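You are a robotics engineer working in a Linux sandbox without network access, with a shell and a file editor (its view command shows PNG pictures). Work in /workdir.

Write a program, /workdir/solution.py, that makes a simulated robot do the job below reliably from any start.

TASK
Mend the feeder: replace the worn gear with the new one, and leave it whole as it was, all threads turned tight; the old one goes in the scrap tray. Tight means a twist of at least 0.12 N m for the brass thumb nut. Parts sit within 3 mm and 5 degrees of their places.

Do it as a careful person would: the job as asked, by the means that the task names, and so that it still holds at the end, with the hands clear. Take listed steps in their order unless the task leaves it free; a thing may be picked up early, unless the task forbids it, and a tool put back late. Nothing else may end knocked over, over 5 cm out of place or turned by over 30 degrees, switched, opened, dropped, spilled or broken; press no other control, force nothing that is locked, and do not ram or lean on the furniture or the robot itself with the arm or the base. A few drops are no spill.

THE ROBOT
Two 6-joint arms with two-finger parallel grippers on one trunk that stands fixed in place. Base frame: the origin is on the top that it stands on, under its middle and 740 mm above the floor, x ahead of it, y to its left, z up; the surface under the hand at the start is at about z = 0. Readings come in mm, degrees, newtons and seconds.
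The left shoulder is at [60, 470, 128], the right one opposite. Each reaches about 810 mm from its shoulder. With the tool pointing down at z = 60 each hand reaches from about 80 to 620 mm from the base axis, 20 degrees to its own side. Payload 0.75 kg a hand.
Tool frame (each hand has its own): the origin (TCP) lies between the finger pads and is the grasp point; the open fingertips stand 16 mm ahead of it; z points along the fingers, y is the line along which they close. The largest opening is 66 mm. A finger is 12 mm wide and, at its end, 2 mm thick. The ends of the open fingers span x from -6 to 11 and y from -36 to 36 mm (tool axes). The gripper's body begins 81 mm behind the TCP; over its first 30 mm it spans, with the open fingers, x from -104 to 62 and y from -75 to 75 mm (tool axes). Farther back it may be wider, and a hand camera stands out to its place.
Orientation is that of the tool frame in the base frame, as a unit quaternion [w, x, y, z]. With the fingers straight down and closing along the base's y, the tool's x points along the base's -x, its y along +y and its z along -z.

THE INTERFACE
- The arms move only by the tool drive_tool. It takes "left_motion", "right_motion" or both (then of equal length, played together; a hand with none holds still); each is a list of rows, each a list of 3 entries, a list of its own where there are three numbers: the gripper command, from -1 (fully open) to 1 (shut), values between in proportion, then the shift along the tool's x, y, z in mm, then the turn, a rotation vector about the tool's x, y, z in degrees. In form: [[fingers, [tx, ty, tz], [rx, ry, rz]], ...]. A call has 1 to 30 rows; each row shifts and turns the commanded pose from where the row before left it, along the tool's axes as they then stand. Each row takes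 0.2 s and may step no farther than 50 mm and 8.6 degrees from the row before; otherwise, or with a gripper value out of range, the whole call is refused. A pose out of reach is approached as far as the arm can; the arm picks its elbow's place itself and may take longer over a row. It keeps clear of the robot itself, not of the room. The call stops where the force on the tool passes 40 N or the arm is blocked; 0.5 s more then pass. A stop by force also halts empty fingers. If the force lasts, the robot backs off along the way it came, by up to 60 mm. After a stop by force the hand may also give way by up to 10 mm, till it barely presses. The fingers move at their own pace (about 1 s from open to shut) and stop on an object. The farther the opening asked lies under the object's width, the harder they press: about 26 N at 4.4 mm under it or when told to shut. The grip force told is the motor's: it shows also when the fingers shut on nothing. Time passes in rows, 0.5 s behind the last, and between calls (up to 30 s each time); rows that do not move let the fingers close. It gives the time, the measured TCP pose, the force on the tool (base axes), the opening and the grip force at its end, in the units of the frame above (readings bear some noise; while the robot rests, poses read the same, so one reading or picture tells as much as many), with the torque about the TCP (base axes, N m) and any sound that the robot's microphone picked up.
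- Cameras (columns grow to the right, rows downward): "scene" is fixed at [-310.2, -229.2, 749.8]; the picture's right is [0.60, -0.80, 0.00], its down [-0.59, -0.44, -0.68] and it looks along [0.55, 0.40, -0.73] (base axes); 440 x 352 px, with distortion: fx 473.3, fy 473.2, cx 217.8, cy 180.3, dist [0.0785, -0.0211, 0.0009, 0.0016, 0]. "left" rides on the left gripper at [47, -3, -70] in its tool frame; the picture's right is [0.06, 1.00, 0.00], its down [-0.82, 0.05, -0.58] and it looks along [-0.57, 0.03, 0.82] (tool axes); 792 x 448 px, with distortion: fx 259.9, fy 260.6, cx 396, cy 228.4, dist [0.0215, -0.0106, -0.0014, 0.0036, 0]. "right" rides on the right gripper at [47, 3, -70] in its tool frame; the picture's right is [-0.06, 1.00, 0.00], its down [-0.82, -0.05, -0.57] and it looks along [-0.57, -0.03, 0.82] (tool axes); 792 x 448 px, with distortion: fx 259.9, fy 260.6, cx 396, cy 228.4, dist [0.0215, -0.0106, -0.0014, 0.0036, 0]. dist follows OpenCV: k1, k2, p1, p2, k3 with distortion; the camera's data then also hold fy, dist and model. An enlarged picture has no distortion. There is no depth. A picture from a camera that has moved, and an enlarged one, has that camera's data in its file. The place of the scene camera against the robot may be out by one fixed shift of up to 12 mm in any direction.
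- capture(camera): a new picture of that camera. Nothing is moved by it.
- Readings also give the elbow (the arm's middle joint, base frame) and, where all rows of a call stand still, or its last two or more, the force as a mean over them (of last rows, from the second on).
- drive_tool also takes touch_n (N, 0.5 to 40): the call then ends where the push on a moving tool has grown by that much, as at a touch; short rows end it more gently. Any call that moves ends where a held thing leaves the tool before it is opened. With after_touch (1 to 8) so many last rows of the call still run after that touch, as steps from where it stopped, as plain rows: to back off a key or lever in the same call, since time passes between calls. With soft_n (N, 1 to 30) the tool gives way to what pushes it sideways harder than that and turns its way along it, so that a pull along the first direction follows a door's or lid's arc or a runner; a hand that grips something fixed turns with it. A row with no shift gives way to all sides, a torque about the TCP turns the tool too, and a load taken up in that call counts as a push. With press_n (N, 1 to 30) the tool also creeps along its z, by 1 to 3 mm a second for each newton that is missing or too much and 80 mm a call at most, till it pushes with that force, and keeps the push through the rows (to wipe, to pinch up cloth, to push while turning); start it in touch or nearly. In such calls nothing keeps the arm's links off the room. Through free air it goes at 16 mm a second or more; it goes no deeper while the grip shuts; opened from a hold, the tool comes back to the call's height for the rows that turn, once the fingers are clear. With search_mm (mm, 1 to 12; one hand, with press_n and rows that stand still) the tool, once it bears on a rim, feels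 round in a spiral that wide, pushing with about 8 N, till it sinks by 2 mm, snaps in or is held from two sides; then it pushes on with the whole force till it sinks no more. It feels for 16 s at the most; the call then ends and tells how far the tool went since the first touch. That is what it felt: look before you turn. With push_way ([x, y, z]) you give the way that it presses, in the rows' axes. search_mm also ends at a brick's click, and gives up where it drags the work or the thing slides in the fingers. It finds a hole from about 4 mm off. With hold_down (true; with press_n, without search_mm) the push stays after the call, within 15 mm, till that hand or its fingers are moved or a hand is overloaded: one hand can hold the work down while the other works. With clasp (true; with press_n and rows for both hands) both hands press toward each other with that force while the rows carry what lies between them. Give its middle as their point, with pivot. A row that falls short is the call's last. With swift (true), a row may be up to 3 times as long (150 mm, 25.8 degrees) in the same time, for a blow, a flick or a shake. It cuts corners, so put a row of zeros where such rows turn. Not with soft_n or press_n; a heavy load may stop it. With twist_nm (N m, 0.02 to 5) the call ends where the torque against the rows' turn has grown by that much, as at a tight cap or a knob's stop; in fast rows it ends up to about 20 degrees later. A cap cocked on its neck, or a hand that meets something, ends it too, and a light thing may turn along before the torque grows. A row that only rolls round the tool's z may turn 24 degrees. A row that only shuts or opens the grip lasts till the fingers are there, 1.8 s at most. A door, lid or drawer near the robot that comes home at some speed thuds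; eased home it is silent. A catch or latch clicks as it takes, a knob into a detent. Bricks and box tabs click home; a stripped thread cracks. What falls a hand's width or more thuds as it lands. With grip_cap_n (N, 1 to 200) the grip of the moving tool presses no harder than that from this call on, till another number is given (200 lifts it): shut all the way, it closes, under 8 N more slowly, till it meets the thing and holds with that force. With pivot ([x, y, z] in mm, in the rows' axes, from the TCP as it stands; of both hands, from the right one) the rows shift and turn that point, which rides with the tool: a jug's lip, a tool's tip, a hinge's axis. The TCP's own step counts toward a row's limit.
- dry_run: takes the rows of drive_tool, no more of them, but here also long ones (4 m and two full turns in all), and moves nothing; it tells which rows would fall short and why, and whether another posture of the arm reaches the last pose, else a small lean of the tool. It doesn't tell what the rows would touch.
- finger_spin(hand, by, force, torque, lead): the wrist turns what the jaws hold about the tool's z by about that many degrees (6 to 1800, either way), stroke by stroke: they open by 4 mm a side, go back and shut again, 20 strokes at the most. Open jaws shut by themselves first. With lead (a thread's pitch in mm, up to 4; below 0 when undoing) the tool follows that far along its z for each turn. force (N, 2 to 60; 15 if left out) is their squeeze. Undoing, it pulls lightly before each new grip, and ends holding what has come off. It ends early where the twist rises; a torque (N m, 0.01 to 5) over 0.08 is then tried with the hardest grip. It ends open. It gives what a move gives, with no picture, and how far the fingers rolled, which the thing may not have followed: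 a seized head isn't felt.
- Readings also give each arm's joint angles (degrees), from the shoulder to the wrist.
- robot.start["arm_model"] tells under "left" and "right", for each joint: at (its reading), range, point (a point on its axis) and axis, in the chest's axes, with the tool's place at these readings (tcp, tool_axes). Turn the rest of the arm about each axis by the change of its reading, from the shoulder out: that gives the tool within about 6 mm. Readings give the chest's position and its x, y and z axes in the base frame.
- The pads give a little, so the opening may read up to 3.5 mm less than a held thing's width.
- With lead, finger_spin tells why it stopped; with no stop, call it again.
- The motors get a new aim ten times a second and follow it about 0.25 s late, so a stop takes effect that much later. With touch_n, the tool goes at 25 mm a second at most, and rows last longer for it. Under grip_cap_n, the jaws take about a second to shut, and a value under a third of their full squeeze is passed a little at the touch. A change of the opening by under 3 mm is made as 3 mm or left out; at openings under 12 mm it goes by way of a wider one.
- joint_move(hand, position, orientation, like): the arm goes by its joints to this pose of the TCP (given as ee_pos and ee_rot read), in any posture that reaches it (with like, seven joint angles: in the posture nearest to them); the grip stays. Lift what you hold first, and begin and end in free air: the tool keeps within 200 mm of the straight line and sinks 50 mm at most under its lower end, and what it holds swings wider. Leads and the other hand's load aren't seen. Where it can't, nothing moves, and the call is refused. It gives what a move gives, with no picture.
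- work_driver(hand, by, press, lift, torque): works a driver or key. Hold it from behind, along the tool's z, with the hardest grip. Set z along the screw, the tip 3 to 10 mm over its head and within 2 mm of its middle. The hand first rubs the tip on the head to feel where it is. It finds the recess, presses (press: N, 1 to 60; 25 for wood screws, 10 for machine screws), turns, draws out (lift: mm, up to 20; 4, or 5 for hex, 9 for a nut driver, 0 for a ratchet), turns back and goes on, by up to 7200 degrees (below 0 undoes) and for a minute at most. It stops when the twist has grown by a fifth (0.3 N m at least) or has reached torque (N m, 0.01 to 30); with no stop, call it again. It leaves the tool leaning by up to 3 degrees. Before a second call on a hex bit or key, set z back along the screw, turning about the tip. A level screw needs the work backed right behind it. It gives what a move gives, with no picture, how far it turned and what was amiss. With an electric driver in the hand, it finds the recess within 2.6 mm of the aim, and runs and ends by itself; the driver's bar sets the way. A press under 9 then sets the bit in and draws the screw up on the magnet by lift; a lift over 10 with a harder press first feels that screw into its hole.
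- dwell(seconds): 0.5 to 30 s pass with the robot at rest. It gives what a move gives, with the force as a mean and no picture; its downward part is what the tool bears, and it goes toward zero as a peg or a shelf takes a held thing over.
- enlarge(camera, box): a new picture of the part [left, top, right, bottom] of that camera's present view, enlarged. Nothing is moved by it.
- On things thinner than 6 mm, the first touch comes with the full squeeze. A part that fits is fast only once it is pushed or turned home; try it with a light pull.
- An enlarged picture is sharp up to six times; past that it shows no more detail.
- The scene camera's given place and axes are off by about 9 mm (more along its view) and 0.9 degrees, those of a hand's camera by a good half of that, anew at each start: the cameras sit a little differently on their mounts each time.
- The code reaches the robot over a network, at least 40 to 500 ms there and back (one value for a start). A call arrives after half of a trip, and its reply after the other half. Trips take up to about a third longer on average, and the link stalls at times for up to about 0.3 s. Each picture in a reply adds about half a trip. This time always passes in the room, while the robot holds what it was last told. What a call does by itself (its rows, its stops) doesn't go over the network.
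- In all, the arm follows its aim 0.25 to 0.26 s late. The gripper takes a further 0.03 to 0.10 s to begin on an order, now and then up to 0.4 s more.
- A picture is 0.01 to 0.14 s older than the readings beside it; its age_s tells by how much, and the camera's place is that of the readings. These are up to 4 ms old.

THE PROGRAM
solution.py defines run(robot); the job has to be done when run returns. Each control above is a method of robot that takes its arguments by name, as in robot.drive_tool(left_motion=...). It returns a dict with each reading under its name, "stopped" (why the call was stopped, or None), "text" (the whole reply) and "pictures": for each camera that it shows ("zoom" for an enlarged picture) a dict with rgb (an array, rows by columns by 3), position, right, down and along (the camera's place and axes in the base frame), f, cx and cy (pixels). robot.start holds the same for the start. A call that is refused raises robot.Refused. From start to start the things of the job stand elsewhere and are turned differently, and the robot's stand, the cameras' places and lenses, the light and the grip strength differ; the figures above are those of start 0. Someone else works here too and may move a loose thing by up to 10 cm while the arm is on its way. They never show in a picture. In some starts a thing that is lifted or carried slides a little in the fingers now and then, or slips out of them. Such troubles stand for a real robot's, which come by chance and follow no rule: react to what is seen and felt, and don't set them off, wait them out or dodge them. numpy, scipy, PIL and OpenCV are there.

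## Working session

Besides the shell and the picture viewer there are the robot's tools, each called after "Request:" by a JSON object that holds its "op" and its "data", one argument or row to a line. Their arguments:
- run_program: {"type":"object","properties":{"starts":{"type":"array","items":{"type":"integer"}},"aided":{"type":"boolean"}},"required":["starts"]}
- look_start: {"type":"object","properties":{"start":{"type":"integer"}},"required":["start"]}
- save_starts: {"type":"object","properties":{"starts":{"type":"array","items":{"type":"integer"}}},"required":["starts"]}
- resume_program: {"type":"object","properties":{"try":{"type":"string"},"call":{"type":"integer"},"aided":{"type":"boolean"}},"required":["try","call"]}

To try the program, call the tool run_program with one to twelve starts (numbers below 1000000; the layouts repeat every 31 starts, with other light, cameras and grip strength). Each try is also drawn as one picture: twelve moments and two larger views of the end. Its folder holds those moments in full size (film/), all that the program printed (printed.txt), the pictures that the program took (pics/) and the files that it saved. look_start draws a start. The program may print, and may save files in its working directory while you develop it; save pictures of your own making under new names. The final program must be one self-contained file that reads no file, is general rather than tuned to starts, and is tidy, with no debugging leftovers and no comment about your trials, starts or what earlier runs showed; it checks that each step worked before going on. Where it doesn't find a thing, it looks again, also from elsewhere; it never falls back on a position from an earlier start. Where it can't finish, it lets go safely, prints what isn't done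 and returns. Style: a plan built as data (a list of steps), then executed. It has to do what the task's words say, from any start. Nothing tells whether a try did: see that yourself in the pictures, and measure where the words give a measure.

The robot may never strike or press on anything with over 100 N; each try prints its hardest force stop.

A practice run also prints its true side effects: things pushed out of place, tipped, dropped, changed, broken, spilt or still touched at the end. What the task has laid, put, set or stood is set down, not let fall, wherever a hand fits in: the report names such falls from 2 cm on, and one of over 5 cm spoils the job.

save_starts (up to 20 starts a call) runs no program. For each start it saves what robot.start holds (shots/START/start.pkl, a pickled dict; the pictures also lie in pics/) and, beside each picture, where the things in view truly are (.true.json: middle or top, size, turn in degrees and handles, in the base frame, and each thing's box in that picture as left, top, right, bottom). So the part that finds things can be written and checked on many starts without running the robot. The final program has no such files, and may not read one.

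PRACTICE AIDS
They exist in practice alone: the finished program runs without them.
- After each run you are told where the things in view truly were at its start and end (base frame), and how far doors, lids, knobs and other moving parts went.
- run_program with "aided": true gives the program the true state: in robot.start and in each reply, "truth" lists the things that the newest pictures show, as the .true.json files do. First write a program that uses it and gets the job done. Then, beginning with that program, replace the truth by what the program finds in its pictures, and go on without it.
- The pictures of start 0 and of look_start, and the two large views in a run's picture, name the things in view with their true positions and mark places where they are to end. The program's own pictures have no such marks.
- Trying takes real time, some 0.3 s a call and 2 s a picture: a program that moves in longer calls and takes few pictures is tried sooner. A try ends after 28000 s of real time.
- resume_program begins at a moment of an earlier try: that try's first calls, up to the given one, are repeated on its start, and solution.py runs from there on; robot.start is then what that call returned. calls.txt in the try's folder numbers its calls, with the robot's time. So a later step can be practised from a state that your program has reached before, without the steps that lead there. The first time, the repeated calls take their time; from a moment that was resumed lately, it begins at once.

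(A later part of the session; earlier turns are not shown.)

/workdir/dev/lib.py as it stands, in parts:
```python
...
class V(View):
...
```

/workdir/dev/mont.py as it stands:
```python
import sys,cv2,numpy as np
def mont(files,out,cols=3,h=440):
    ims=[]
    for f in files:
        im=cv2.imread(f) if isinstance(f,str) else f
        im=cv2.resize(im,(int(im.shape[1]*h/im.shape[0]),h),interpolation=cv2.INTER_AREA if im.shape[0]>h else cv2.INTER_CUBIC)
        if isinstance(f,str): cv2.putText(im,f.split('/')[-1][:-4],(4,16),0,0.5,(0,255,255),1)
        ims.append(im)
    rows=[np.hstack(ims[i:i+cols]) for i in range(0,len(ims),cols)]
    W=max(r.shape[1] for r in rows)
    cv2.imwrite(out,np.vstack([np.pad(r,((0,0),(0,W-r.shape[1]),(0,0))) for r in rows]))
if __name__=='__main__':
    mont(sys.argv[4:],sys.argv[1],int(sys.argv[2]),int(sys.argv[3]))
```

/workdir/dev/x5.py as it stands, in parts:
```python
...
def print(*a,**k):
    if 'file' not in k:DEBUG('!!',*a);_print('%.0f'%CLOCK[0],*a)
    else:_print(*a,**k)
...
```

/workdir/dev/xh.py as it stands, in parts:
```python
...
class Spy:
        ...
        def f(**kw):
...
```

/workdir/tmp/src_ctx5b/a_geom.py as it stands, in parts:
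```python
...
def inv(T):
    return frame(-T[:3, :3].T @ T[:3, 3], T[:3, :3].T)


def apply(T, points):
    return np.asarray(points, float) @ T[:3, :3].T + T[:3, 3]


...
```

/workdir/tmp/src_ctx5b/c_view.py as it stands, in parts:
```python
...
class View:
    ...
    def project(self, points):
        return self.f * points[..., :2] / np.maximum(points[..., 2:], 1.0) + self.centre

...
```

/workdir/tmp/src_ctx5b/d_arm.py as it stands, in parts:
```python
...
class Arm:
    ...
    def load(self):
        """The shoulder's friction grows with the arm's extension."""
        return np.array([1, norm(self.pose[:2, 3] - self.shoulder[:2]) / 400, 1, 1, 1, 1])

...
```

```bash
cd /workdir; cat src/g_job.py
```

```text
# ---------------------------------------------------------------- the steps of the job

THREAD = 5.5                        # turns, and mm, from a nut's seat to the end of its thread
NUT_OPENING = 29.5
TIGHT = 0.12 + 0.08                 # N m as read: the twist asked for and the wrist's own friction
FIRM = 0.28                         # N m as read: where the tightening stops
ASIDES = [(0, 0)] * 3 + [(0.8, 0), (-0.8, 0), (0, 0), (0, 0.7), (0, -0.7), (1.5, 0), (-1.5, 0)]


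class Job(Bench):

    def calibrate(self):
        """Learn where each camera sits on its hand and how much the joints stick."""
        for arm in self.arms:
            self.unfold(arm)
        for arm in self.arms:
            for yaw in (0, -60, 60, 120):
                self.travel(arm, shift(150, 170 * arm.sign, OVERVIEW) @ turn(z=yaw * arm.sign) @ DOWN)
                if calibrate_camera(arm):
                    break
            else:
                raise Trouble(f"the {arm.side} camera does not show the fingers")
            arm.measure_friction()

    def survey(self):
        """Find the feeder, the tray, the new gear and the bare parts of the table."""
        if not self.found:
            self.find(self.feeder)
        for arm in self.arms:
            if self.watch(arm, self.feeder.centre[:3, 3], 130):
                self.look_at_feeder(arm, 50)
        self.redraw_chart(self.shots)
        self.find(self.tray, fresh=False)
        self.find(self.things["new gear"], fresh=False)

    # ---- taking up and setting down

    def approach(self, arm, target, goal):
        """Come down to 20 mm over goal(), measuring the target's place on the way."""
        self.travel(arm, arm.above(goal(), 60))
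        self.look_at(arm, target, 25)
        arm.move(arm.above(goal(), 24), speed=12)
        arm.settle(arm.above(goal(), 20), across=1.5, along=4, tries=3)
        self.look_at(arm, target, 0 if target is self.feeder else 6)

    def grips(self, thing, pose):
        """The ways to hold a thing that stands at this pose, in its own frame."""
        free = thing.shape is NUT or (not thing.period and pose[2, 3] < 30)
        pads = shift(x=0 if thing.shape is NUT else -2.7)
        return [thing.grip @ turn(z=spin) @ pads for spin in range(0, 360, 30 if free else 180)]

    def reach(self, arm, thing, pose):
        return min(self.cost(arm, pose @ grip) for grip in self.grips(thing, pose))

    def take(self, arm, thing):
        """Grip a thing where it stands and lift it clear."""
        def awkward(grip):
            later = self.cost(arm, self.feeder.pose @ thing.seat @ grip) if thing.period == 360 else 0
            failed = sum(abs(wrap(heading(thing.pose @ grip) - yaw, 180)) < 40 for yaw in thing.failed_grips)
            return self.cost(arm, thing.pose @ grip) + min(later, 300) + 40 * failed

        seated = thing.on is self.feeder
        grip = min(self.grips(thing, thing.pose), key=awkward)
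        goal = lambda: (thing.pose if seated else level(thing.pose, thing.pose[2, 3])) @ grip
        arm.grip(thing.pinch + (12 if seated else 16))
        self.approach(arm, thing.on or thing, goal)
        thing.failed_grips.append(heading(goal()))
        arm.settle(shift(z=17) @ goal(), across=1.2, along=4, tries=4)
        arm.move(goal(), speed=4)
        miss = arm.settle(goal(), across=1.0, along=1.5)
        DEBUG("  take", thing.name, miss, arm.push)
        if norm(miss[:2]) > 2.5 or abs(miss[2]) > 4:
            raise Trouble(f"the fingers do not get round the {thing.name}")
        arm.grip(0)
        if abs(arm.opening - thing.pinch) > 2.5:
            raise Lost(thing, "is not between the fingers")
        self.note_held(arm, thing, goal(), grip)
        arm.rise(thing.peg + 8 if seated else 12, speed=3)
        self.lift_off(arm)

    def note_held(self, arm, thing, goal, grip):
        """Reckon how a thing sits in fingers that were meant to shut at the goal."""
        if not thing.period:
            grip = thing.grip @ shift(*(grip[:3, :3].T @ (grip - thing.grip)[:3, 3]))
        x, _, z = (inv(arm.pose) @ goal)[:3, 3]
        thing.on, thing.local, arm.held = arm, shift(x, 0, z) @ inv(grip), thing
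        thing.farther, thing.failed_grips = 0.0, []

    def lift_off(self, arm):
        arm.move(arm.above(arm.pose, 20), speed=8)
        if not self.look_in_hand(arm):
            raise Trouble(f"the {arm.held.name} does not sit well in the fingers")

    def let_go(self, arm, on, opening):
        """Open the fingers, draw them off and see that the thing stays."""
        thing = arm.held
        arm.ease()
        thing.put(on, thing.pose)
        arm.grip(opening)
        arm.rise(22, speed=5)
        if on:
            self.look_at_feeder(arm)
        self.look_at(arm, thing, 5)

    def set_down(self, arm, pose):
        """Stand the held thing on what is at this pose."""
        thing = arm.held
        self.look_in_hand(arm)
        goal = pose @ inv(thing.local)
        arm.move(shift(z=14) @ goal, speed=10)
        arm.settle(shift(z=8) @ goal, across=3, along=4, tries=2)
        if not arm.lower(arm.pose[2, 3] - goal[2, 3] + 15):
            raise Trouble(f"nothing bears the {thing.name}")
        DEBUG("  down", thing.name, thing.pose[:3, 3])
        self.let_go(arm, None, thing.pinch + 16)

    def park(self, arm, arms):
        """Stand the held thing on a bare part of the table, after a fresh look at it."""
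        thing, pose = arm.held, None
        for _ in range(4):
            pose = self.free_place(thing, arms)
            self.travel(arm, arm.above(pose @ inv(thing.local), 70))
            shot = Shot.of(arm, apply(pose, thing.shape.corners), 30)
            self.redraw_chart([shot])
            DEBUG("  room", self.room_for(thing, pose[None])[0], KEEP(shot, None, None))
            if self.room_for(thing, pose[None])[0] > 0:
                return self.set_down(arm, pose)
        raise Trouble(f"there is no free place for the {thing.name}")

    def hold(self, thing, fitness):
        """Get a thing into the hand that is fittest to go on with it, by way of the table if it has to."""
        for _ in range(3):
            able = [arm for arm in self.arms if np.isfinite(fitness(arm))]
            if not able:
                raise Trouble(f"no arm reaches the place for the {thing.name}")
            if thing.on is self.feeder and thing.shape is NUT:
                self.unscrew(thing)
            elif thing.on not in self.arms:
                costs = {arm: self.reach(arm, thing, thing.pose) + min(fitness(arm), 1000) for arm in self.arms}
                arm = min(costs, key=lambda arm: costs[arm] + 0.2 * norm(thing.pose[:2, 3] - arm.shoulder[:2]))
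                if not np.isfinite(costs[arm]):
                    raise Trouble(f"no arm reaches the {thing.name}")
                self.take(arm, thing)
            if thing.on in able:
                return thing.on
            self.park(thing.on, [thing.on, able[0]])
        raise Trouble(f"the {thing.name} cannot be handed over")

    def seat_fitness(self, thing):
        return lambda arm: self.reach(arm, thing, self.feeder.pose @ thing.seat)

    def set_aside(self, thing):
        if thing.on is not None:
            arm = self.hold(thing, self.seat_fitness(thing))
            self.park(arm, [arm])

    def in_tray(self, thing):
        return thing.on is None and np.abs((inv(self.tray.pose) @ thing.centre)[:3, 3] / [48, 38, 22]).max() < 1

    def scrap(self, thing):
        floor = lambda: level(self.tray.pose, 4)
        if not self.in_tray(thing):
            arm = self.hold(thing, lambda arm: self.reach(arm, thing, floor()))
            spin = min(range(0, 360, 30), key=lambda spin: self.cost(arm, floor() @ turn(z=spin) @ inv(thing.local)))
            self.travel(arm, arm.above(floor() @ turn(z=spin) @ inv(thing.local), 130))
            self.look_at(arm, self.tray, 25)
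            arm.move(shift(z=45) @ floor() @ turn(z=spin) @ inv(thing.local), speed=20)
            self.set_down(arm, floor() @ turn(z=spin))
            self.look_at(arm, self.tray, 5)
        if not self.in_tray(thing):
            raise Trouble(f"the {thing.name} is not in the tray")

    # ---- putting parts on their pegs

    def offset(self, thing, spin=0):
        """How far a part is from its seat."""
        return twist(inv(self.feeder.pose @ thing.seat @ turn(z=spin)) @ thing.pose)

    def over_seat(self, thing, spin, height):
        """The pose of the hand that holds a part so high over its seat."""
        return self.feeder.pose @ thing.seat @ turn(z=spin) @ shift(z=height) @ inv(thing.local)

    def touch_peg(self, arm, spin, aside):
        """Aim the held part's bore at its peg and lower it lightly. Gives its height over the seat."""
        thing = arm.held
        self.look_in_hand(arm)
        bore = thing.local[:3, 3]
        goal = lambda: self.over_seat(thing, spin, thing.peg + 3) @ shift(*aside)
        arm.move(shift(z=1.5) @ goal(), speed=4)
        for _ in range(3):
            arm.settle(goal(), bore, across=0.45, along=1.5, tilt=0.8, tries=6)
            self.look_at_feeder(arm)
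            miss = arm.gap(goal() @ shift(*bore), arm.pose @ shift(*bore))
            DEBUG("  aim", aside, miss)
            if norm(miss[:2]) < 0.6 and miss[2] > -2.5:
                break
        if not arm.lower(self.offset(thing)[2] - thing.peg + 4, force=4, step=1.5):
            arm.lower(max(12, thing.peg + 2), force=6)
        self.look_at_feeder(arm)
        self.look_in_hand(arm)
        DEBUG("  landed", self.offset(thing, spin), arm.push, TRUTH(arm))
        return self.offset(thing)[2]

    def rests_on_peg(self, arm):
        """The peg's height tells the held part's distance from the camera better than its size does."""
        thing = arm.held
        seen = inv(arm.eye) @ thing.pose
        slope = (arm.eye @ recede(seen, thing, 1) - thing.pose)[2, 3]
        farther = np.clip(thing.farther + (thing.peg - self.offset(thing)[2]) / slope, -4, 4)
        thing.put(arm, arm.eye @ recede(seen, thing, farther - thing.farther))
        thing.farther = farther
        DEBUG("  felt", farther, self.offset(thing))

    def fit(self, thing):
        """Slide a part down its peg and leave it on its seat."""
        if thing.on is not self.feeder or not self.sits_home(thing):
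            arm = self.hold(thing, self.seat_fitness(thing))
            spin = min(range(0, 360, thing.period or 180),
                       key=lambda spin: self.cost(arm, self.over_seat(thing, spin, 0)))
            self.approach(arm, self.feeder, lambda: self.over_seat(thing, spin, thing.peg))
            for aside in ASIDES:
                height = self.touch_peg(arm, spin, aside)
                if height < 3 and norm(self.offset(thing)[:2]) < 3:
                    break
                if height > thing.peg - 3.5:
                    self.rests_on_peg(arm)
                arm.ease()
                arm.rise(thing.peg + 4 - height, speed=3)
            else:
                raise Trouble(f"the {thing.name} does not go onto its peg")
            self.let_go(arm, self.feeder, thing.pinch + 12)
            if not self.sits_home(thing):
                raise Trouble(f"the {thing.name} does not sit in its place")
        thing.local = thing.seat

    def sits_home(self, thing):
        off = inv(thing.seat) @ thing.local
        DEBUG("  seated", twist(off))
        askew = abs(wrap(heading(off), thing.period)) if thing.period else 0
        return norm(off[:3, 3]) < (2.2 if thing.period else 3) and lean(off) < 4 and askew < 4

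    # ---- the nuts

    def sector(self, arm, nut):
        """The widest turn of the hand round a stud, as the headings at its anticlockwise and clockwise ends."""
        stud = (self.feeder.pose @ nut.seat)[:3, 3]
        natural = np.degrees(np.arctan2(*(stud - arm.shoulder)[1::-1]))
        best = run = []
        for yaw in natural + np.arange(-150, 151, 10):
            tool = shift(*stud) @ turn(z=yaw) @ nut.grip
            x, y, _ = apply(tool, HAND).T
            run = run + [yaw] if np.hypot(x, y).min() > min(40, norm(stud[:2]) - 82) else []
            best = max(best, run, key=len)
        return best[-1], best[0]

    def set_height(self, nut, height):
        nut.on, nut.local = self.feeder, nut.seat @ shift(z=np.clip(height, 0, THREAD))

    def gauge(self, arm, nut):
        """See where the feeder stands and how high a nut is on its stud."""
        reckoned = nut.local
        self.look_at(arm, nut, 5, self.look_at_feeder(arm))
        off, nut.local = self.offset(nut), reckoned
        DEBUG("  nut at", off, "reckoned", self.offset(nut)[2], TRUTH(arm))
        if norm(off[:2]) > 3:
            raise Lost(nut, "is not on its stud")
        if abs(off[2] - self.offset(nut)[2]) > 1.2:
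            self.set_height(nut, off[2])
        return off[2]

    def wrench_pose(self, nut, yaw):
        """The hand on a nut, with the fingertips high enough to pass the cover's knob."""
        return shift(*nut.pose[:3, 3]) @ shift(z=max(0, 2.5 - self.offset(nut)[2])) @ turn(z=yaw) @ nut.grip

    def reach_nut(self, arm, nut, yaw):
        """Bring the open fingers round a nut on its stud."""
        arm.grip(NUT_OPENING)
        self.approach(arm, self.feeder, lambda: self.wrench_pose(nut, yaw))
        arm.settle(shift(z=15) @ self.wrench_pose(nut, yaw), across=1.2, along=4, tries=4)
        arm.move(self.wrench_pose(nut, yaw), speed=4)

    def grip_nut(self, arm, nut, yaw):
        self.gauge(arm, nut)
        if apart(arm.pose, self.wrench_pose(nut, yaw)) > 6:
            raise Trouble(f"the fingers have left the {nut.name}")
        miss = arm.settle(self.wrench_pose(nut, yaw), across=0.7, along=1.5, tilt=0.9, tries=7)
        arm.grip(0)
        DEBUG("  grip", miss, arm.opening)
        if abs(arm.opening - nut.pinch) > 2.5:
            raise Trouble(f"the fingers missed the {nut.name}")

    def turn_back(self, arm, wrist):
        """Let go of a nut and roll the wrist back to this reading for the next stroke."""
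        arm.grip(NUT_OPENING)
        for _ in range(4):
            if (inv(self.feeder.pose) @ arm.pose)[2, 3] - FINGERTIP < 94:
                arm.rise(2)
        arm.roll(arm.sign * (arm.joints[5] - wrist))

    def caught(self, arm):
        """Pull lightly at the held nut to learn whether the thread holds it."""
        nut, height, pushes = arm.held, arm.pose[2, 3], [0.0]
        for _ in range(16):
            arm.nod(-1.5)
            pushes.append(arm.push)
            DEBUG("    pull", arm.pose[2, 3] - height, arm.push)
            if arm.pose[2, 3] > height + 3.5 or np.mean(pushes[-2:]) < -9:
                break
        self.look_at_feeder(arm)
        self.look_in_hand(arm)
        DEBUG("  pulled", self.offset(nut), arm.push, TRUTH(arm))
        arm.ease()
        return self.offset(nut)[2] < nut.peg + 0.7

    def unscrew(self, nut):
        """Turn a nut off its stud and lift it clear."""
        if nut.on is not self.feeder:
            return
        arm = self.nearest_arm(nut.pose)
        last, first = self.sector(arm, nut)
        self.reach_nut(arm, nut, first)
        for _ in range(int((THREAD + 3) * 360 / (last - first))):
            self.grip_nut(arm, nut, first)
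            wrist = arm.joints[5]
            arm.roll(first - last)
            height = self.offset(nut)[2] + (last - first) / 360
            self.set_height(nut, height)
            if height > THREAD + 0.15:
                self.note_held(arm, nut, self.wrench_pose(nut, last), nut.grip)
                if not self.caught(arm):
                    arm.rise(8, speed=4)
                    return self.lift_off(arm)
                self.set_height(nut, THREAD)
            self.turn_back(arm, wrist)
        raise Trouble(f"the {nut.name} does not come off")

    def start_nut(self, nut):
        """Set a nut on its stud and turn it until the thread holds it."""
        arm = self.hold(nut, self.seat_fitness(nut))
        first, last = self.sector(arm, nut)
        spin = first - heading(self.feeder.pose)
        self.approach(arm, self.feeder, lambda: self.over_seat(nut, spin, nut.peg))
        for aside in ASIDES:
            self.touch_peg(arm, spin, aside)
            if norm(self.offset(nut)[:2]) > 1.3:
                self.rests_on_peg(arm)
                arm.ease()
                arm.rise(4, speed=3)
                continue
            wrist = arm.joints[5]
            arm.roll(first - last, 12)
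            if self.caught(arm):
                self.set_height(nut, THREAD - (first - last) / 360)
                return self.turn_back(arm, wrist)
            arm.rise(3, speed=3)
            arm.roll(last - first)
        raise Trouble(f"the {nut.name} does not catch its thread")

    def wrench(self, arm):
        """Turn on in small steps. Gives the greatest twist that was read."""
        greatest = 0.0
        for _ in range(14):
            arm.roll(2)
            DEBUG("    tight", arm.joints[5], arm.torque)
            greatest = max(greatest, -arm.torque)
            if greatest > FIRM:
                break
        return greatest

    def screw_down(self, nut):
        """Run a nut down its stud and turn it tight."""
        if nut.on is not self.feeder:
            self.start_nut(nut)
        arm = min(self.arms, key=lambda arm: apart(arm.pose, nut.pose))
        if apart(arm.pose, nut.pose) > 5 or arm.pose[2, 3] > nut.pose[2, 3] + 30:
            arm = self.nearest_arm(nut.pose)
            self.reach_nut(arm, nut, self.sector(arm, nut)[0])
        first, last = self.sector(arm, nut)
        sweep = first - last - 30
        for _ in range(int((THREAD + 3) * 360 / sweep)):
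            self.grip_nut(arm, nut, first)
            height, wrist = self.offset(nut)[2], arm.joints[5]
            stopped = arm.roll(sweep, 24 if height > sweep / 360 + 0.6 else 8, twist_nm=0.08)
            tight = stopped and self.wrench(arm) > TIGHT
            self.set_height(nut, height - abs(arm.joints[5] - wrist) / 360)
            DEBUG("  stroke", abs(arm.joints[5] - wrist), arm.torque, arm.push, self.offset(nut)[2])
            if tight:
                arm.grip(NUT_OPENING)
                arm.rise(16, speed=5)
                if self.gauge(arm, nut) > 1.5:
                    raise Trouble(f"the {nut.name} sticks before it is down")
                return self.set_height(nut, 0)
            self.turn_back(arm, wrist)
        self.unscrew(nut)
        raise Trouble(f"the {nut.name} does not get tight")

    # ---- carrying out the plan

    def withdraw(self):
        for arm in self.arms:
            self.go_home(arm)

    def back_off(self, arm):
        """Get a hand out of whatever it is in. It keeps what it holds, but for a nut on its stud."""
        thing = arm.held
        if thing and thing.shape is NUT and self.found and norm(self.offset(thing)[:2]) < 2 and \
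                self.offset(thing)[2] < thing.peg:
            self.set_height(thing, THREAD)
            arm.held = None
        if arm.held is None:
            arm.grip(min(WIDEST, arm.opening + 8) if arm.asked == 0 else arm.asked)
        if arm.pose[2, 3] < TRAVEL - 10:
            arm.move(arm.above(arm.pose, 25), speed=4)

    def carry_out(self, action, *names):
        """Do one step, looking for what gets lost and trying again. Gives the last trouble if it fails."""
        trouble, lost = None, []
        for self.retries in range(5):
            try:
                for arm in self.arms if trouble else ():
                    self.back_off(arm)
                while lost:
                    self.find(lost[-1])
                    lost.pop()
                return action(self, *(self.things[name] for name in names))
            except self.troubles as error:
                print(f"Trouble: {error}.")
                trouble = error
                if isinstance(error, Lost) and error.thing not in lost:
                    lost.append(error.thing)
        return trouble

    def give_up(self):
        """Set down what the hands hold and draw them clear, as far as that can be done."""
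        for arm in self.arms:
            for action in (self.back_off, lambda arm: arm.held and self.park(arm, [arm]), self.go_home):
                try:
                    action(arm)
                except self.troubles as error:
                    print(f"Trouble: {error}.")


PLAN = [
    (Job.calibrate,),
    (Job.survey,),
    (Job.unscrew, "first nut"),
    (Job.set_aside, "first nut"),
    (Job.unscrew, "second nut"),
    (Job.set_aside, "second nut"),
    (Job.set_aside, "cover"),
    (Job.set_aside, "lever"),
    (Job.scrap, "worn gear"),
    (Job.fit, "new gear"),
    (Job.fit, "lever"),
    (Job.fit, "cover"),
    (Job.start_nut, "first nut"),
    (Job.screw_down, "first nut"),
    (Job.start_nut, "second nut"),
    (Job.screw_down, "second nut"),
    (Job.withdraw,),
]


def run(robot):
    job = Job(robot)
    for index, step in enumerate(PLAN):
        if job.carry_out(*step):
            job.give_up()
            print("Not done:", "; ".join(" ".join([action.__name__, *names]) for action, *names in PLAN[index:]))
            return
    print("The feeder is mended.")
```

```bash
cd /workdir; cat dev/build.py dev/xh.py dev/x5.py dev/summ.py
```

```text
import glob,sys
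parts=sorted(glob.glob('/workdir/src/*.py'))
s=''.join(open(f).read() for f in parts)
for extra in sys.argv[1:]:s+='\n\n'+open(extra).read()
open('/workdir/solution.py','w').write(s)
import pickle,time,traceback,os,glob
np.set_printoptions(precision=2,suppress=True,linewidth=200)
LOG=[];TRACE=[];STATE={};CLOCK=[0]
OUT=open('debug.txt','w')
def DEBUG(*a):
    print('%.0f'%CLOCK[0],*[('%.2f'%x if isinstance(x,(float,np.floating)) else x) for x in a],file=OUT,flush=True)
def KEEP(shot,thing,seen):
    a=shot.arm
    LOG.append(dict(tag=thing.name if thing else 'overview',t=CLOCK[0],h=a.side,rgb=cv2.imencode('.jpg',shot.view.rgb,[1,96])[1],f=shot.view.f,c=shot.view.centre,cam=a.camera,pose=a.pose,w=a.opening,T=seen,
        things={t.name:inv(a.eye)@t.pose for t in JOB.placed()},held=a.held.name if a.held else None))
    return '#%d'%(len(LOG)-1)
def TRUTH(arm):
    if not AIDED:return ''
    r=arm.robot.capture(camera=arm.side)
    return [(t['name'][-8:],t['centre'],t['yaw'],t['tilt']) for t in r.get('truth',[]) if 'centre' in t and t['centre'][2]>40 and 'leaf' not in t['name']]
class Spy:
    def __init__(s,r):s.r=r;s.start=r.start;s.n=0;s.last=None;s.Refused=r.Refused
    def __getattr__(s,k):
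        def f(**kw):
            r=getattr(s.r,k)(**kw);s.n+=1
            if 'clock' in r:
                CLOCK[0]=r['clock'];s.last=r
                for h in('left','right'):
                    if h+'_motion' in kw:
                        a=JOB.arms[h=='right'];m=kw[h+'_motion']
                        TRACE.append('%d t%.1f %s n%d g%.2f %s p%s q%s F%s T%s w%.1f/%.0f %s'%(s.n,r['clock'],h[0],len(m),m[0][0],np.sum([x[1]+x[2] for x in m],0).round(1).tolist(),r[h+'_ee_pos'],np.array(r[h+'_joint angles'])[JOINTS].tolist(),r[h+'_force'],r[h+'_wrist_torque'],r[h+'_grip_width'],r[h+'_grip_force'],r['stopped'] or ''))
                extra=[l for l in r['text'].split('\n') if not l.startswith(('left_','right_','chest','clock','left joints','right joints')) and l.strip()]
                if extra and k!='capture':DEBUG('    TEXT',' | '.join(extra)[:300])
            return r
        return f
def snapshot(job):
    who=lambda o:None if o is None else o.side if isinstance(o,Arm) else o.name
    return dict(arms=[{k:(who(v) if k=='held' else v) for k,v in vars(a).items() if k not in('robot','lens')} for a in job.arms],
        things={n:(who(t.on),t.local) for n,t in job.things.items()},bare=job.chart.bare.copy())
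def restore(job,st):
    who=lambda n:None if n is None else job.things.get(n) or job.arms[n=='right']
    for a,d in zip(job.arms,st['arms']):vars(a).update(d);a.held=who(a.held)
    for n,(on,l) in st['things'].items():job.things[n].on=who(on);job.things[n].local=l
    job.chart.bare=st['bare']
def begin(robot):
    global JOB,AIDED
    AIDED='truth' in robot.start;spy=Spy(robot);first=0;CLOCK[0]=robot.start['clock']
    if robot.start['clock']>1:
        best=None
        for f in glob.glob('/workdir/runs/*/state.pkl'):
            S=pickle.load(open(f,'rb'))
            for i,st in S['steps'].items():
                d=abs(st['clock']-robot.start['clock'])+np.abs(np.array(st['q'])-np.r_[robot.start['left_joint angles'],robot.start['right_joint angles']]).max()
                if best is None or d<best[0]:best=(d,S,i,f)
        d,S,first,f=best;print('resume',f,first,d);spy.start=S['start'];JOB=Job(spy);restore(JOB,S['steps'][first]['job'])
        for a in JOB.arms:a.read(robot.start)
    else:JOB=Job(spy)
    STATE.update(start={k:v for k,v in spy.start.items() if k!='truth'},steps={})
    return spy,JOB,first
def mark(spy,job,i):
    r=spy.dwell(seconds=0.5)
    STATE['steps'][i]=dict(clock=r['clock'],q=np.r_[r['left_joint angles'],r['right_joint angles']],job=pickle.loads(pickle.dumps(snapshot(job))))
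    DEBUG('== step',i,PLAN[i][0].__name__,PLAN[i][1:],'call',spy.n)
def finish():
    open('trace.txt','w').write('\n'.join(TRACE))
    pickle.dump(LOG,open('log.pkl','wb'));pickle.dump(STATE,open('state.pkl','wb'))
_print=print
def print(*a,**k):
    if 'file' not in k:DEBUG('!!',*a);_print('%.0f'%CLOCK[0],*a)
    else:_print(*a,**k)
def run(robot):
  spy,job,first=begin(robot)
  try:
    for i,step in list(enumerate(PLAN))[first:]:
        mark(spy,job,i)
        if job.carry_out(*step):
            job.give_up();print('Not done from',i,step[0].__name__,step[1:]);return
    print('mended')
  except Exception:
    print(traceback.format_exc()[-700:])
  finally:finish()
import sys,re,glob,numpy as np
for pat in sys.argv[1:]:
  for f in sorted(glob.glob(f'/workdir/runs/{pat}*/debug.txt')):
    step='';pecks={};tight={};seated={};tr=[];pull={};strokes={};end=''
    for l in open(f):
        w=l.split()
        if '== step' in l:step=w[3]
        elif w[1:2]==['landed']:pecks[step]=pecks.get(step,0)+1
        elif w[1:2]==['tight']:tight[step]=max(tight.get(step,0),-float(w[3]))
        elif w[1:2]==['pulled']:pull[step]=pull.get(step,0)+1
        elif w[1:2]==['!!']:
            if 'mended' in l:end=w[0]
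            else:tr.append('%s@%s:%s'%(w[0],step,' '.join(w[3:])[:60]))
    print(f.split('/')[-2],'end',end,'pecks',list(pecks.values()),'pulls',list(pull.values()),'tight',list(tight.values()))
    for t in tr:print('      ',t)
```

```bash
cd /workdir; ls shots | tr '\n' ' '; ls shots/23 shots/23/pics; cat shots/23/pics/*scene*.true.json | head -c 3000; ls runs | tr '\n' ' '; df -h . | tail -1
```

```text
0 1 10 11 12 13 14 15 16 17 18 19 2 20 21 22 23 24 25 26 27 28 29 3 30 31 32 33 34 35 4 5 6 7 8 9 shots/23:
pics
start.pkl

shots/23/pics:
000_left.json
000_left.png
000_left.true.json
000_right.json
000_right.png
000_right.true.json
000_scene.json
000_scene.png
000_scene.true.json
{"time_s": 0.0, "things": [{"name": "filament feeder", "centre": [211.0, 14.0, 46.0], "size": [110.0, 90.0, 92.0], "yaw": -93.0, "tilt": 0, "foot_top_z": [0.0, 92.0], "box": [180, 186, 251, 242]}, {"name": "new gear", "centre": [79.0, 273.0, 8.0], "size": [16.0, 16.0, 14.0], "yaw": -111.0, "tilt": 90, "foot_top_z": [-1.0, 17.0], "box": [69, 206, 79, 215]}, {"name": "idler lever", "centre": [202.0, -1.0, 68.0], "size": [22.0, 70.0, 20.0], "yaw": -93.0, "tilt": 0, "foot_top_z": [58.0, 78.0], "box": [208, 193, 227, 212]}, {"name": "feeder cover", "centre": [211.0, 14.0, 89.0], "size": [86.0, 30.0, 18.0], "yaw": -93.0, "tilt": 0, "foot_top_z": [80.0, 98.0], "box": [194, 176, 237, 197]}, {"name": "brass thumb nut", "centre": [214.0, 49.0, 93.0], "size": [25.0, 25.0, 14.0], "yaw": -93.0, "tilt": 0, "foot_top_z": [86.0, 100.0], "box": [194, 170, 207, 181]}, {"name": "brass thumb nut", "centre": [209.0, -21.0, 93.0], "size": [25.0, 25.0, 14.0], "yaw": -93.0, "tilt": 0, "foot_top_z": [86.0, 100.0], "box": [224, 181, 237, 193]}, {"name": "worn gear", "centre": [211.0, 14.0, 65.0], "size": [16.0, 16.0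, 14.0], "yaw": -93.0, "tilt": 0, "foot_top_z": [58.0, 72.0], "box": [211, 192, 217, 197]}, {"name": "scrap tray", "top": [192.0, -247.0, 4.0], "size": [100.0, 80.0], "yaw": -121.0}, {"name": "feeder leaflet", "centre": [409.0, 65.0, 133.0], "size": [420.0, 193.0, 265.0], "yaw": -97.0, "tilt": 0, "foot_top_z": [0.0, 265.0], "box": [153, 44, 347, 225]}, {"name": "scrap tray", "centre": [192.0, -247.0, 11.0], "size": [110.0, 90.0, 22.0], "yaw": -121.0, "tilt": 0, "foot_top_z": [0.0, 22.0], "box": [299, 242, 383, 307]}, {"name": "spares board", "centre": [153.0, 244.0, 8.0], "size": [150.0, 130.0, 15.0], "yaw": -112.0, "tilt": 0, "foot_top_z": [0.0, 15.0], "box": [69, 173, 155, 229]}]}002_start1 004_start0 005_start14 005_start2 005_start22 005_start23 005_start4 005_start8 006_start4 007_start4 008_start2 009_start2 010_start2 011_start2 012_start2 012_start4 013_start2 014_start2 015_start2 016_start2 017_start0 017_start1 017_start11 017_start13 017_start17 017_start23 017_start24 017_start26 017_start27 017_start29 017_start7 017_start9 018_start1 018_start7 019_start7 020_start1 020_start7 021_start7 022_start7 023_start7 024_start7 025_start7 026_start1 026_start7 027_start7 028_start36 028_start39 029_start37 029_start42 029_start49 029_start58 029_start60 029_start61 030_start40 030_start43 030_start46 030_start47 030_start48 030_start50 030_start51 031_start38 031_start41 031_start44 031_start45 031_start52 031_start53 031_start55 031_start56 031_start57 031_start89 /dev/vda        252G  3.8G   78G   5% /
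```

Request:
{"op": "look_start", "data": {
  "start": 23
}}

```text
clock: 0.0
left_ee_pos: [330.5, 121.6, 229.9]
left_ee_rot: [-0.005, 0.003, 1.0, 0.006]
left_force: [0.2, 0.1, -1.1]
left_wrist_torque: [0.01, 0.02, 0.01]
left_grip_width: 66.0
left_grip_force: 0.0
left_joint angles: [52.1, 17.3, 0.0, 66.4, 0.1, 97.2, 51.8]
left_elbow: [150.1, 355.0, 396.9]
right_ee_pos: [353.6, -221.5, 230.4]
right_ee_rot: [-0.005, -0.003, 1.0, -0.005]
right_force: [-1.3, -0.2, 0.7]
right_wrist_torque: [0.01, 0.0, 0.03]
right_grip_width: 66.0
right_grip_force: 0.0
right_joint angles: [40.3, 5.5, 0.0, 82.7, -0.1, 92.7, 40.0]
right_elbow: [127.0, -412.9, 420.9]
chest position: [-0.0, 0.0, 128.1]
chest axes: [[1.0, 0.0, 0.0], [0.0, 1.0, 0.0], [0.0, 0.0, 1.0]]
pictures: runs/032_start23/pics/000_scene.png, runs/032_start23/pics/000_right.png, runs/032_start23/pics/000_left.png
```

View /workdir/runs/032_start23/pics/000_scene.png

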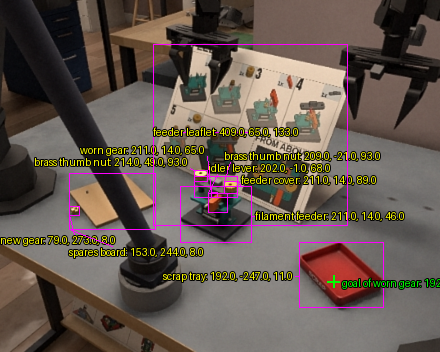

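```bash
cd /workdir; python3 - <<'E'
import json,glob
for s in range(36):
    t=json.load(open(f'shots/{s}/pics/000_scene.true.json'))['things']
    d={}
    for x in t:
        if 'centre' in x:d.setdefault(x['name'],x)
    g=d.get('new gear');b=d.get('spares board');f=d.get('filament feeder');tr=d.get('scrap tray')
    print(s,'gear',g and (g['centre'],g['tilt'],g['yaw']),'board',b and (b['centre'],b['yaw']),'feeder',f and (f['centre'][:2],f['yaw']),'tray',tr and (tr['centre'][:2],tr['yaw']))
E
ls runs/017_start23 runs/005_start23
```

```text
0 gear ([195.0, 219.0, 7.0], 0, -144.0) board ([77.0, 272.0, 8.0], -100.0) feeder ([137.0, 63.0], -133.0) tray ([149.0, -116.0], -88.0)
1 gear ([99.0, 177.0, 16.0], 0, -93.0) board ([82.0, 224.0, 8.0], -64.0) feeder ([132.0, -17.0], -110.0) tray ([40.0, -172.0], -102.0)
2 gear ([136.0, 284.0, 16.0], 0, 71.0) board ([94.0, 239.0, 8.0], -59.0) feeder ([161.0, -2.0], -58.0) tray ([177.0, -254.0], -76.0)
3 gear ([121.0, 252.0, 16.0], 0, -144.0) board ([157.0, 272.0, 8.0], -118.0) feeder ([214.0, 43.0], -59.0) tray ([132.0, -117.0], -70.0)
4 gear ([153.0, 305.0, 7.0], 0, 96.0) board ([53.0, 221.0, 8.0], -98.0) feeder ([181.0, 58.0], -91.0) tray ([120.0, -111.0], -72.0)
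5 gear ([71.0, 311.0, 16.0], 0, 65.0) board ([119.0, 231.0, 8.0], -103.0) feeder ([158.0, 22.0], -63.0) tray ([129.0, -185.0], -77.0)
6 gear ([157.0, 228.0, 16.0], 0, -54.0) board ([141.0, 267.0, 8.0], -112.0) feeder ([190.0, 70.0], -162.0) tray ([125.0, -131.0], -70.0)
7 gear ([132.0, -181.0, 16.0], 0, 99.0) board ([95.0, -223.0, 8.0], 110.0) feeder ([144.0, -11.0], 106.0) tray ([43.0, 197.0], 65.0)
8 gear ([74.0, -184.0, 16.0], 0, -79.0) board ([38.0, -225.0, 8.0], 66.0) feeder ([169.0, -20.0], 135.0) tray ([22.0, 164.0], 115.0)
9 gear ([50.0, -155.0, 16.0], 0, 154.0) board None feeder ([140.0, 45.0], 52.0) tray ([73.0, 203.0], 93.0)
10 gear ([153.0, 242.0, 16.0], 0, 98.0) board ([92.0, 232.0, 8.0], -78.0) feeder ([217.0, 39.0], -107.0) tray ([123.0, -131.0], -83.0)
11 gear ([172.0, 332.0, 16.0], 0, 104.0) board ([135.0, 265.0, 8.0], -72.0) feeder ([161.0, 48.0], -22.0) tray ([133.0, -155.0], -94.0)
12 gear ([138.0, 230.0, 16.0], 0, 102.0) board ([154.0, 252.0, 8.0], -126.0) feeder ([209.0, 31.0], -63.0) tray ([167.0, -121.0], -71.0)
13 gear ([195.0, 209.0, 16.0], 0, 23.0) board None feeder ([130.0, -53.0], -13.0) tray ([157.0, -241.0], -105.0)
14 gear ([92.0, 264.0, 16.0], 0, -122.0) board ([166.0, 222.0, 8.0], -69.0) feeder ([229.0, 40.0], -75.0) tray ([143.0, -154.0], -51.0)
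15 gear ([98.0, -160.0, 16.0], 0, -1.0) board None feeder ([123.0, 21.0], 65.0) tray None
16 gear ([193.0, 275.0, 16.0], 0, -64.0) board ([151.0, 233.0, 8.0], -82.0) feeder ([141.0, -54.0], -130.0) tray ([136.0, -244.0], -110.0)
17 gear ([142.0, -254.0, 16.0], 0, -51.0) board ([172.0, -288.0, 8.0], 99.0) feeder ([209.0, -55.0], 122.0) tray ([132.0, 168.0], 59.0)
18 gear ([121.0, 287.0, 16.0], 0, -143.0) board ([161.0, 301.0, 8.0], -60.0) feeder ([200.0, 104.0], -147.0) tray ([184.0, -128.0], -84.0)
19 gear ([70.0, 239.0, 16.0], 0, -67.0) board ([109.0, 240.0, 8.0], -102.0) feeder ([155.0, -37.0], -88.0) tray ([189.0, -236.0], -80.0)
20 gear ([105.0, 214.0, 16.0], 0, -99.0) board ([183.0, 264.0, 8.0], -108.0) feeder ([158.0, 38.0], -80.0) tray ([130.0, -152.0], -63.0)
21 gear ([154.0, 332.0, 7.0], 0, 107.0) board ([109.0, 203.0, 8.0], -80.0) feeder ([184.0, 25.0], -127.0) tray ([195.0, -128.0], -95.0)
22 gear ([41.0, -201.0, 16.0], 0, 173.0) board ([38.0, -235.0, 8.0], 56.0) feeder ([117.0, 7.0], 97.0) tray ([11.0, 152.0], 65.0)
23 gear ([79.0, 273.0, 8.0], 90, -111.0) board ([153.0, 244.0, 8.0], -112.0) feeder ([211.0, 14.0], -93.0) tray ([192.0, -247.0], -121.0)
24 gear ([46.0, -248.0, 16.0], 0, 102.0) board ([95.0, -219.0, 8.0], 101.0) feeder ([130.0, -21.0], 51.0) tray ([-1.0, 200.0], 77.0)
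25 gear ([119.0, -238.0, 16.0], 0, -80.0) board ([84.0, -231.0, 8.0], 74.0) feeder ([143.0, -53.0], 114.0) tray ([63.0, 140.0], 105.0)
26 gear ([10.0, -208.0, 16.0], 0, 49.0) board None feeder ([139.0, 38.0], 114.0) tray None
27 gear ([155.0, 321.0, 16.0], 0, 159.0) board ([155.0, 288.0, 8.0], -125.0) feeder ([226.0, 68.0], -71.0) tray ([123.0, -139.0], -116.0)
28 gear ([102.0, -168.0, 16.0], 0, -164.0) board ([126.0, -229.0, 8.0], 74.0) feeder ([135.0, -25.0], 126.0) tray ([16.0, 193.0], 77.0)
29 gear ([165.0, 236.0, 16.0], 0, 12.0) board ([189.0, 319.0, 8.0], -67.0) feeder ([222.0, 121.0], -103.0) tray None
30 gear ([134.0, 273.0, 16.0], 0, -66.0) board ([137.0, 196.0, 8.0], -69.0) feeder ([183.0, -72.0], -103.0) tray ([122.0, -228.0], -53.0)
31 gear ([195.0, 219.0, 7.0], 0, -144.0) board ([77.0, 272.0, 8.0], -100.0) feeder ([137.0, 63.0], -133.0) tray ([150.0, -116.0], -88.0)
32 gear ([99.0, 177.0, 16.0], 0, -93.0) board ([82.0, 224.0, 8.0], -64.0) feeder ([132.0, -17.0], -110.0) tray ([40.0, -172.0], -102.0)
33 gear ([136.0, 284.0, 16.0], 0, 71.0) board ([94.0, 239.0, 8.0], -59.0) feeder ([161.0, -2.0], -58.0) tray ([177.0, -254.0], -76.0)
34 gear ([121.0, 252.0, 16.0], 0, -144.0) board ([157.0, 272.0, 8.0], -118.0) feeder ([214.0, 43.0], -59.0) tray ([132.0, -117.0], -70.0)
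35 gear ([153.0, 305.0, 7.0], 0, 96.0) board ([53.0, 221.0, 8.0], -98.0) feeder ([181.0, 58.0], -91.0) tray ([120.0, -111.0], -72.0)
runs/005_start23:
calls.txt
film
film.png
printed.txt
solution.py

runs/017_start23:
calls.txt
film
film.png
log.pkl
printed.txt
solution.py
```

```bash
cd /workdir/dev; cat lib.py show.py; cat sight.py; python3 - <<'E'
import pickle
L=pickle.load(open('/workdir/runs/017_start23/log.pkl','rb'))
print(len(L),L[0].keys())
for l in L:print({k:(v if not hasattr(v,'shape') else v.shape) for k,v in l.items() if k in('tag','h','rgb','f','c')})
E
```

```text
import glob,pickle,sys,json,time
sys.path.insert(0,'/workdir/dev')
for f in sorted(glob.glob('/workdir/src/[a-z]_*.py')): exec(compile(open(f).read(),f,'exec'))
from mont import mont
np.set_printoptions(precision=2,suppress=True,linewidth=200)
def draw(v,things,scale=2,gamma=0.7,hide=(),crop=True):
    im=(255*(v.rgb/255.)**gamma).astype(np.uint8)[:,:,::-1]
    im=cv2.resize(im,None,fx=scale,fy=scale,interpolation=cv2.INTER_CUBIC);allp=[]
    for i,(s,T) in enumerate(things):
        p,n,st,w,k=v.outline(s,T,[t for j,t in enumerate(things) if j!=i]+list(hide))
        if len(p)==0:continue
        px=v.project(apply(T,p));o,c=v.find_edges(px,n,st,2.5);allp.append(px)
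        for q,oo,cc in zip(px,o,c):
            col=(0,255,0) if cc>.3 and abs(oo)<1.5 else (255,0,255)
            cv2.circle(im,tuple(np.round(((q+.5)*scale-.5)*4).astype(int)),4,col,-1,cv2.LINE_AA,2)
    if crop and allp:
        a=np.vstack(allp);lo=np.maximum(0,(a.min(0)-25)*scale).astype(int);hi=((a.max(0)+25)*scale).astype(int)
        im=im[lo[1]:hi[1],lo[0]:hi[0]]
    return im
def ortho(v,T,z,ext=(-60,60,-50,50),s=8):
    xs=np.arange(ext[0],ext[1],1/s);ys=np.arange(ext[3],ext[2],-1/s)
    X,Y=np.meshgrid(xs,ys);px=v.project(apply(T,np.stack([X,Y,X*0+z],-1))).astype(np.float32)
    im=cv2.remap(v.rgb,px[...,0],px[...,1],cv2.INTER_CUBIC)
    im=(255*(im/255.)**0.7).astype(np.uint8)[:,:,::-1].copy()
    for x in range(int(np.ceil(ext[0]/5))*5,ext[1],5):
        for y in range(int(np.ceil(ext[2]/5))*5,ext[3],5):
            cv2.circle(im,(int((x-ext[0])*s),int((ext[3]-y)*s)),1 if (x%10 or y%10) else 2,(255,0,255),-1)
        if x%10==0:cv2.putText(im,str(x),(int((x-ext[0])*s)-8,12),0,.4,(0,255,255),1)
    for y in range(int(np.ceil(ext[2]/10))*10,ext[3],10):cv2.putText(im,str(y),(0,int((ext[3]-y)*s)+4),0,.4,(0,255,255),1)
    return im
class V(View):
    def __init__(s,e):
        s.rgb=cv2.imdecode(e['rgb'],1);s.coarse={};s.f=e['f'];s.centre=e['c'];s.size=np.array(s.rgb.shape[1::-1]);s.smooth=cv2.GaussianBlur(s.rgb.astype(np.float32),(0,0),0.9)
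def load(run):return pickle.load(open(glob.glob(f'/workdir/runs/{run}*/log.pkl')[0],'rb'))
def sheet(ims,cols,h,out='/workdir/tmp/m.png'):
    fs=[]
    for i,im in enumerate(ims):cv2.imwrite(f'/workdir/tmp/d{i}.png',im);fs.append(f'/workdir/tmp/d{i}.png')
    mont(fs,out,cols,h)
from lib import *
# usage: show.py run idx... [-h height] [-c cols] [-p] (plain) [-f] (full)
args=sys.argv[2:];h=380;cols=3;plain='-p' in args;full='-f' in args;args=[a for a in args if a not in('-p','-f')]
if '-h' in args:i=args.index('-h');h=int(args[i+1]);del args[i:i+2]
if '-c' in args:i=args.index('-c');cols=int(args[i+1]);del args[i:i+2]
L=load(sys.argv[1]);TH={t.name:t for t in make_things()};ims=[]
for i in args:
    e=L[int(i)];v=V(e)
    if e['T'] is None or plain:im=(255*(v.rgb/255.)**0.75).astype(np.uint8)[:,:,::-1].copy()
    else:
        hide=[(finger_shape(round(e['w'])),inv(e['cam']))]+[(TH[n].shape,T) for n,T in e['things'].items() if n not in(e['tag'],'scrap tray')]
        im=draw(v,[(TH[e['tag']].shape,e['T'])],hide=hide,crop=not full)
    im=cv2.resize(im,(im.shape[1]*h//im.shape[0],h),interpolation=cv2.INTER_AREA);cv2.putText(im,'#%s %s t%.0f'%(i,e['tag'],e['t']),(4,16),0,.55,(0,255,255),1);ims.append(im)
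mont(ims,'/workdir/tmp/m.png',cols,h)
from lib import *
DEBUG=lambda *a:None
class FA:
    def __init__(s,e):s.camera=e['cam'];s.side=e['h'];s.table_tint=np.zeros(2)
class FS(Shot):
    def __init__(s,e):
        s.view=V(e);s.arm=FA(e);s.fingers=finger_shape(round(e['w']));s._eye=e['pose']@e['cam']
    @property
    def eye(s):return s._eye
def bench():
    b=Bench.__new__(Bench);b.arms=[];b.things={t.name:t for t in make_things()};b.feeder,b.tray=b.things['feeder'],b.things['scrap tray']
    for t in b.things.values():
        if t.seat is not None and t.name!='new gear':t.on,t.local=b.feeder,t.seat
    b.chart,b.shots,b.assemblies=Chart(),[],{}
    return b
if __name__=='__main__':
    L=load(sys.argv[1]);b=bench()
    for i in sys.argv[2:]:
        sh=FS(L[int(i)]);thing=b.feeder;shape=b.assembly()
        others=b.scenery(sh,[thing,b.tray]+[t for t in b.things.values() if t.on is thing])
        for spot in sh.spots(thing)[:3]:
            guesses=[inv(sh.eye)@shift(*spot)@turn(z=yaw)@shift(*-thing.middle) for yaw in range(0,360,15)]
            t=time.time();sw=sh.view.sweep(shape,guesses,(0.7*thing.radius+4)*sh.view.f/apply(guesses[0],shape.middle)[2],others,2)
            print(i,spot,[(round(s,2),round(heading(sh.eye@p)),(sh.eye@p)[:3,3].round().tolist()) for s,p in sw[:4]],time.time()-t)
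            seen,share,_=sh.view.locate(shape,guesses,0.7*thing.radius+4,[10,10,10,3,3,8],others,shift(*thing.middle),keep=1)
            print('   ',share,(sh.eye@seen)[:3,3],heading(sh.eye@seen),thing.middle,thing.radius)
4 dict_keys(['tag', 'h', 'rgb', 'f', 'c', 'cam', 'pose', 'w', 'joints'])
{'tag': 'survey', 'h': 'left', 'rgb': (362338,), 'f': 524.1, 'c': (2,)}
{'tag': 'survey', 'h': 'left', 'rgb': (375797,), 'f': 524.1, 'c': (2,)}
{'tag': 'survey', 'h': 'right', 'rgb': (414170,), 'f': 524.1, 'c': (2,)}
{'tag': 'survey', 'h': 'right', 'rgb': (423737,), 'f': 524.1, 'c': (2,)}
```

```bash
cd /workdir/dev; cat > /tmp/a.py <<'E'
import sys;sys.path.insert(0,'/workdir/dev')
from lib import *
L=load('017_start23');ims=[]
for e in L[:2]:
    v=V(e);eye=e['pose']@e['cam']
    p=v.project(apply(inv(eye),[[79,273,8]]))[0];print(p,v.size)
    u,w=p.astype(int)
    im=(255*(v.rgb/255.)**0.75).astype(np.uint8)[:,:,::-1].copy()
    c=im[max(0,w-110):w+110,max(0,u-110):u+110]
    if c.size:ims.append(cv2.resize(c,None,fx=3,fy=3,interpolation=cv2.INTER_CUBIC))
mont(ims,'/workdir/tmp/m.png',2,600)
E
python3 /tmp/a.py; grep -n "nut" /workdir/runs/031_start57/printed.txt | head; ls /workdir/runs/031_start57 /workdir/runs/031_start57/film
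```

```text
[416.71 208.94] [792 447]
[664.71  77.54] [792 447]
1:289 Trouble: the first nut does not sit well in the fingers.
2:290 Trouble: the first nut slipped out of the fingers.
3:411 Trouble: the first nut cannot be found.
4:529 Trouble: the first nut cannot be found.
6:1259 Trouble: the first nut is not to be seen.
7:1390 Trouble: the first nut cannot be found.
8:1503 Trouble: the first nut cannot be found.
9:1623 Trouble: the first nut cannot be found.
10:1734 Trouble: the first nut cannot be found.
11:1742 Not done from 12 start_nut ('first nut',)
/workdir/runs/031_start57:
calls.txt
debug.txt
film
film.png
log.pkl
pics
printed.txt
solution.py
state.pkl
trace.txt

/workdir/runs/031_start57/film:
00_0s.png
01_47s.png
02_106s.png
03_156s.png
04_242s.png
05_394s.png
06_629s.png
07_819s.png
08_1007s.png
09_1177s.png
10_1464s.png
11_1742s.png
```

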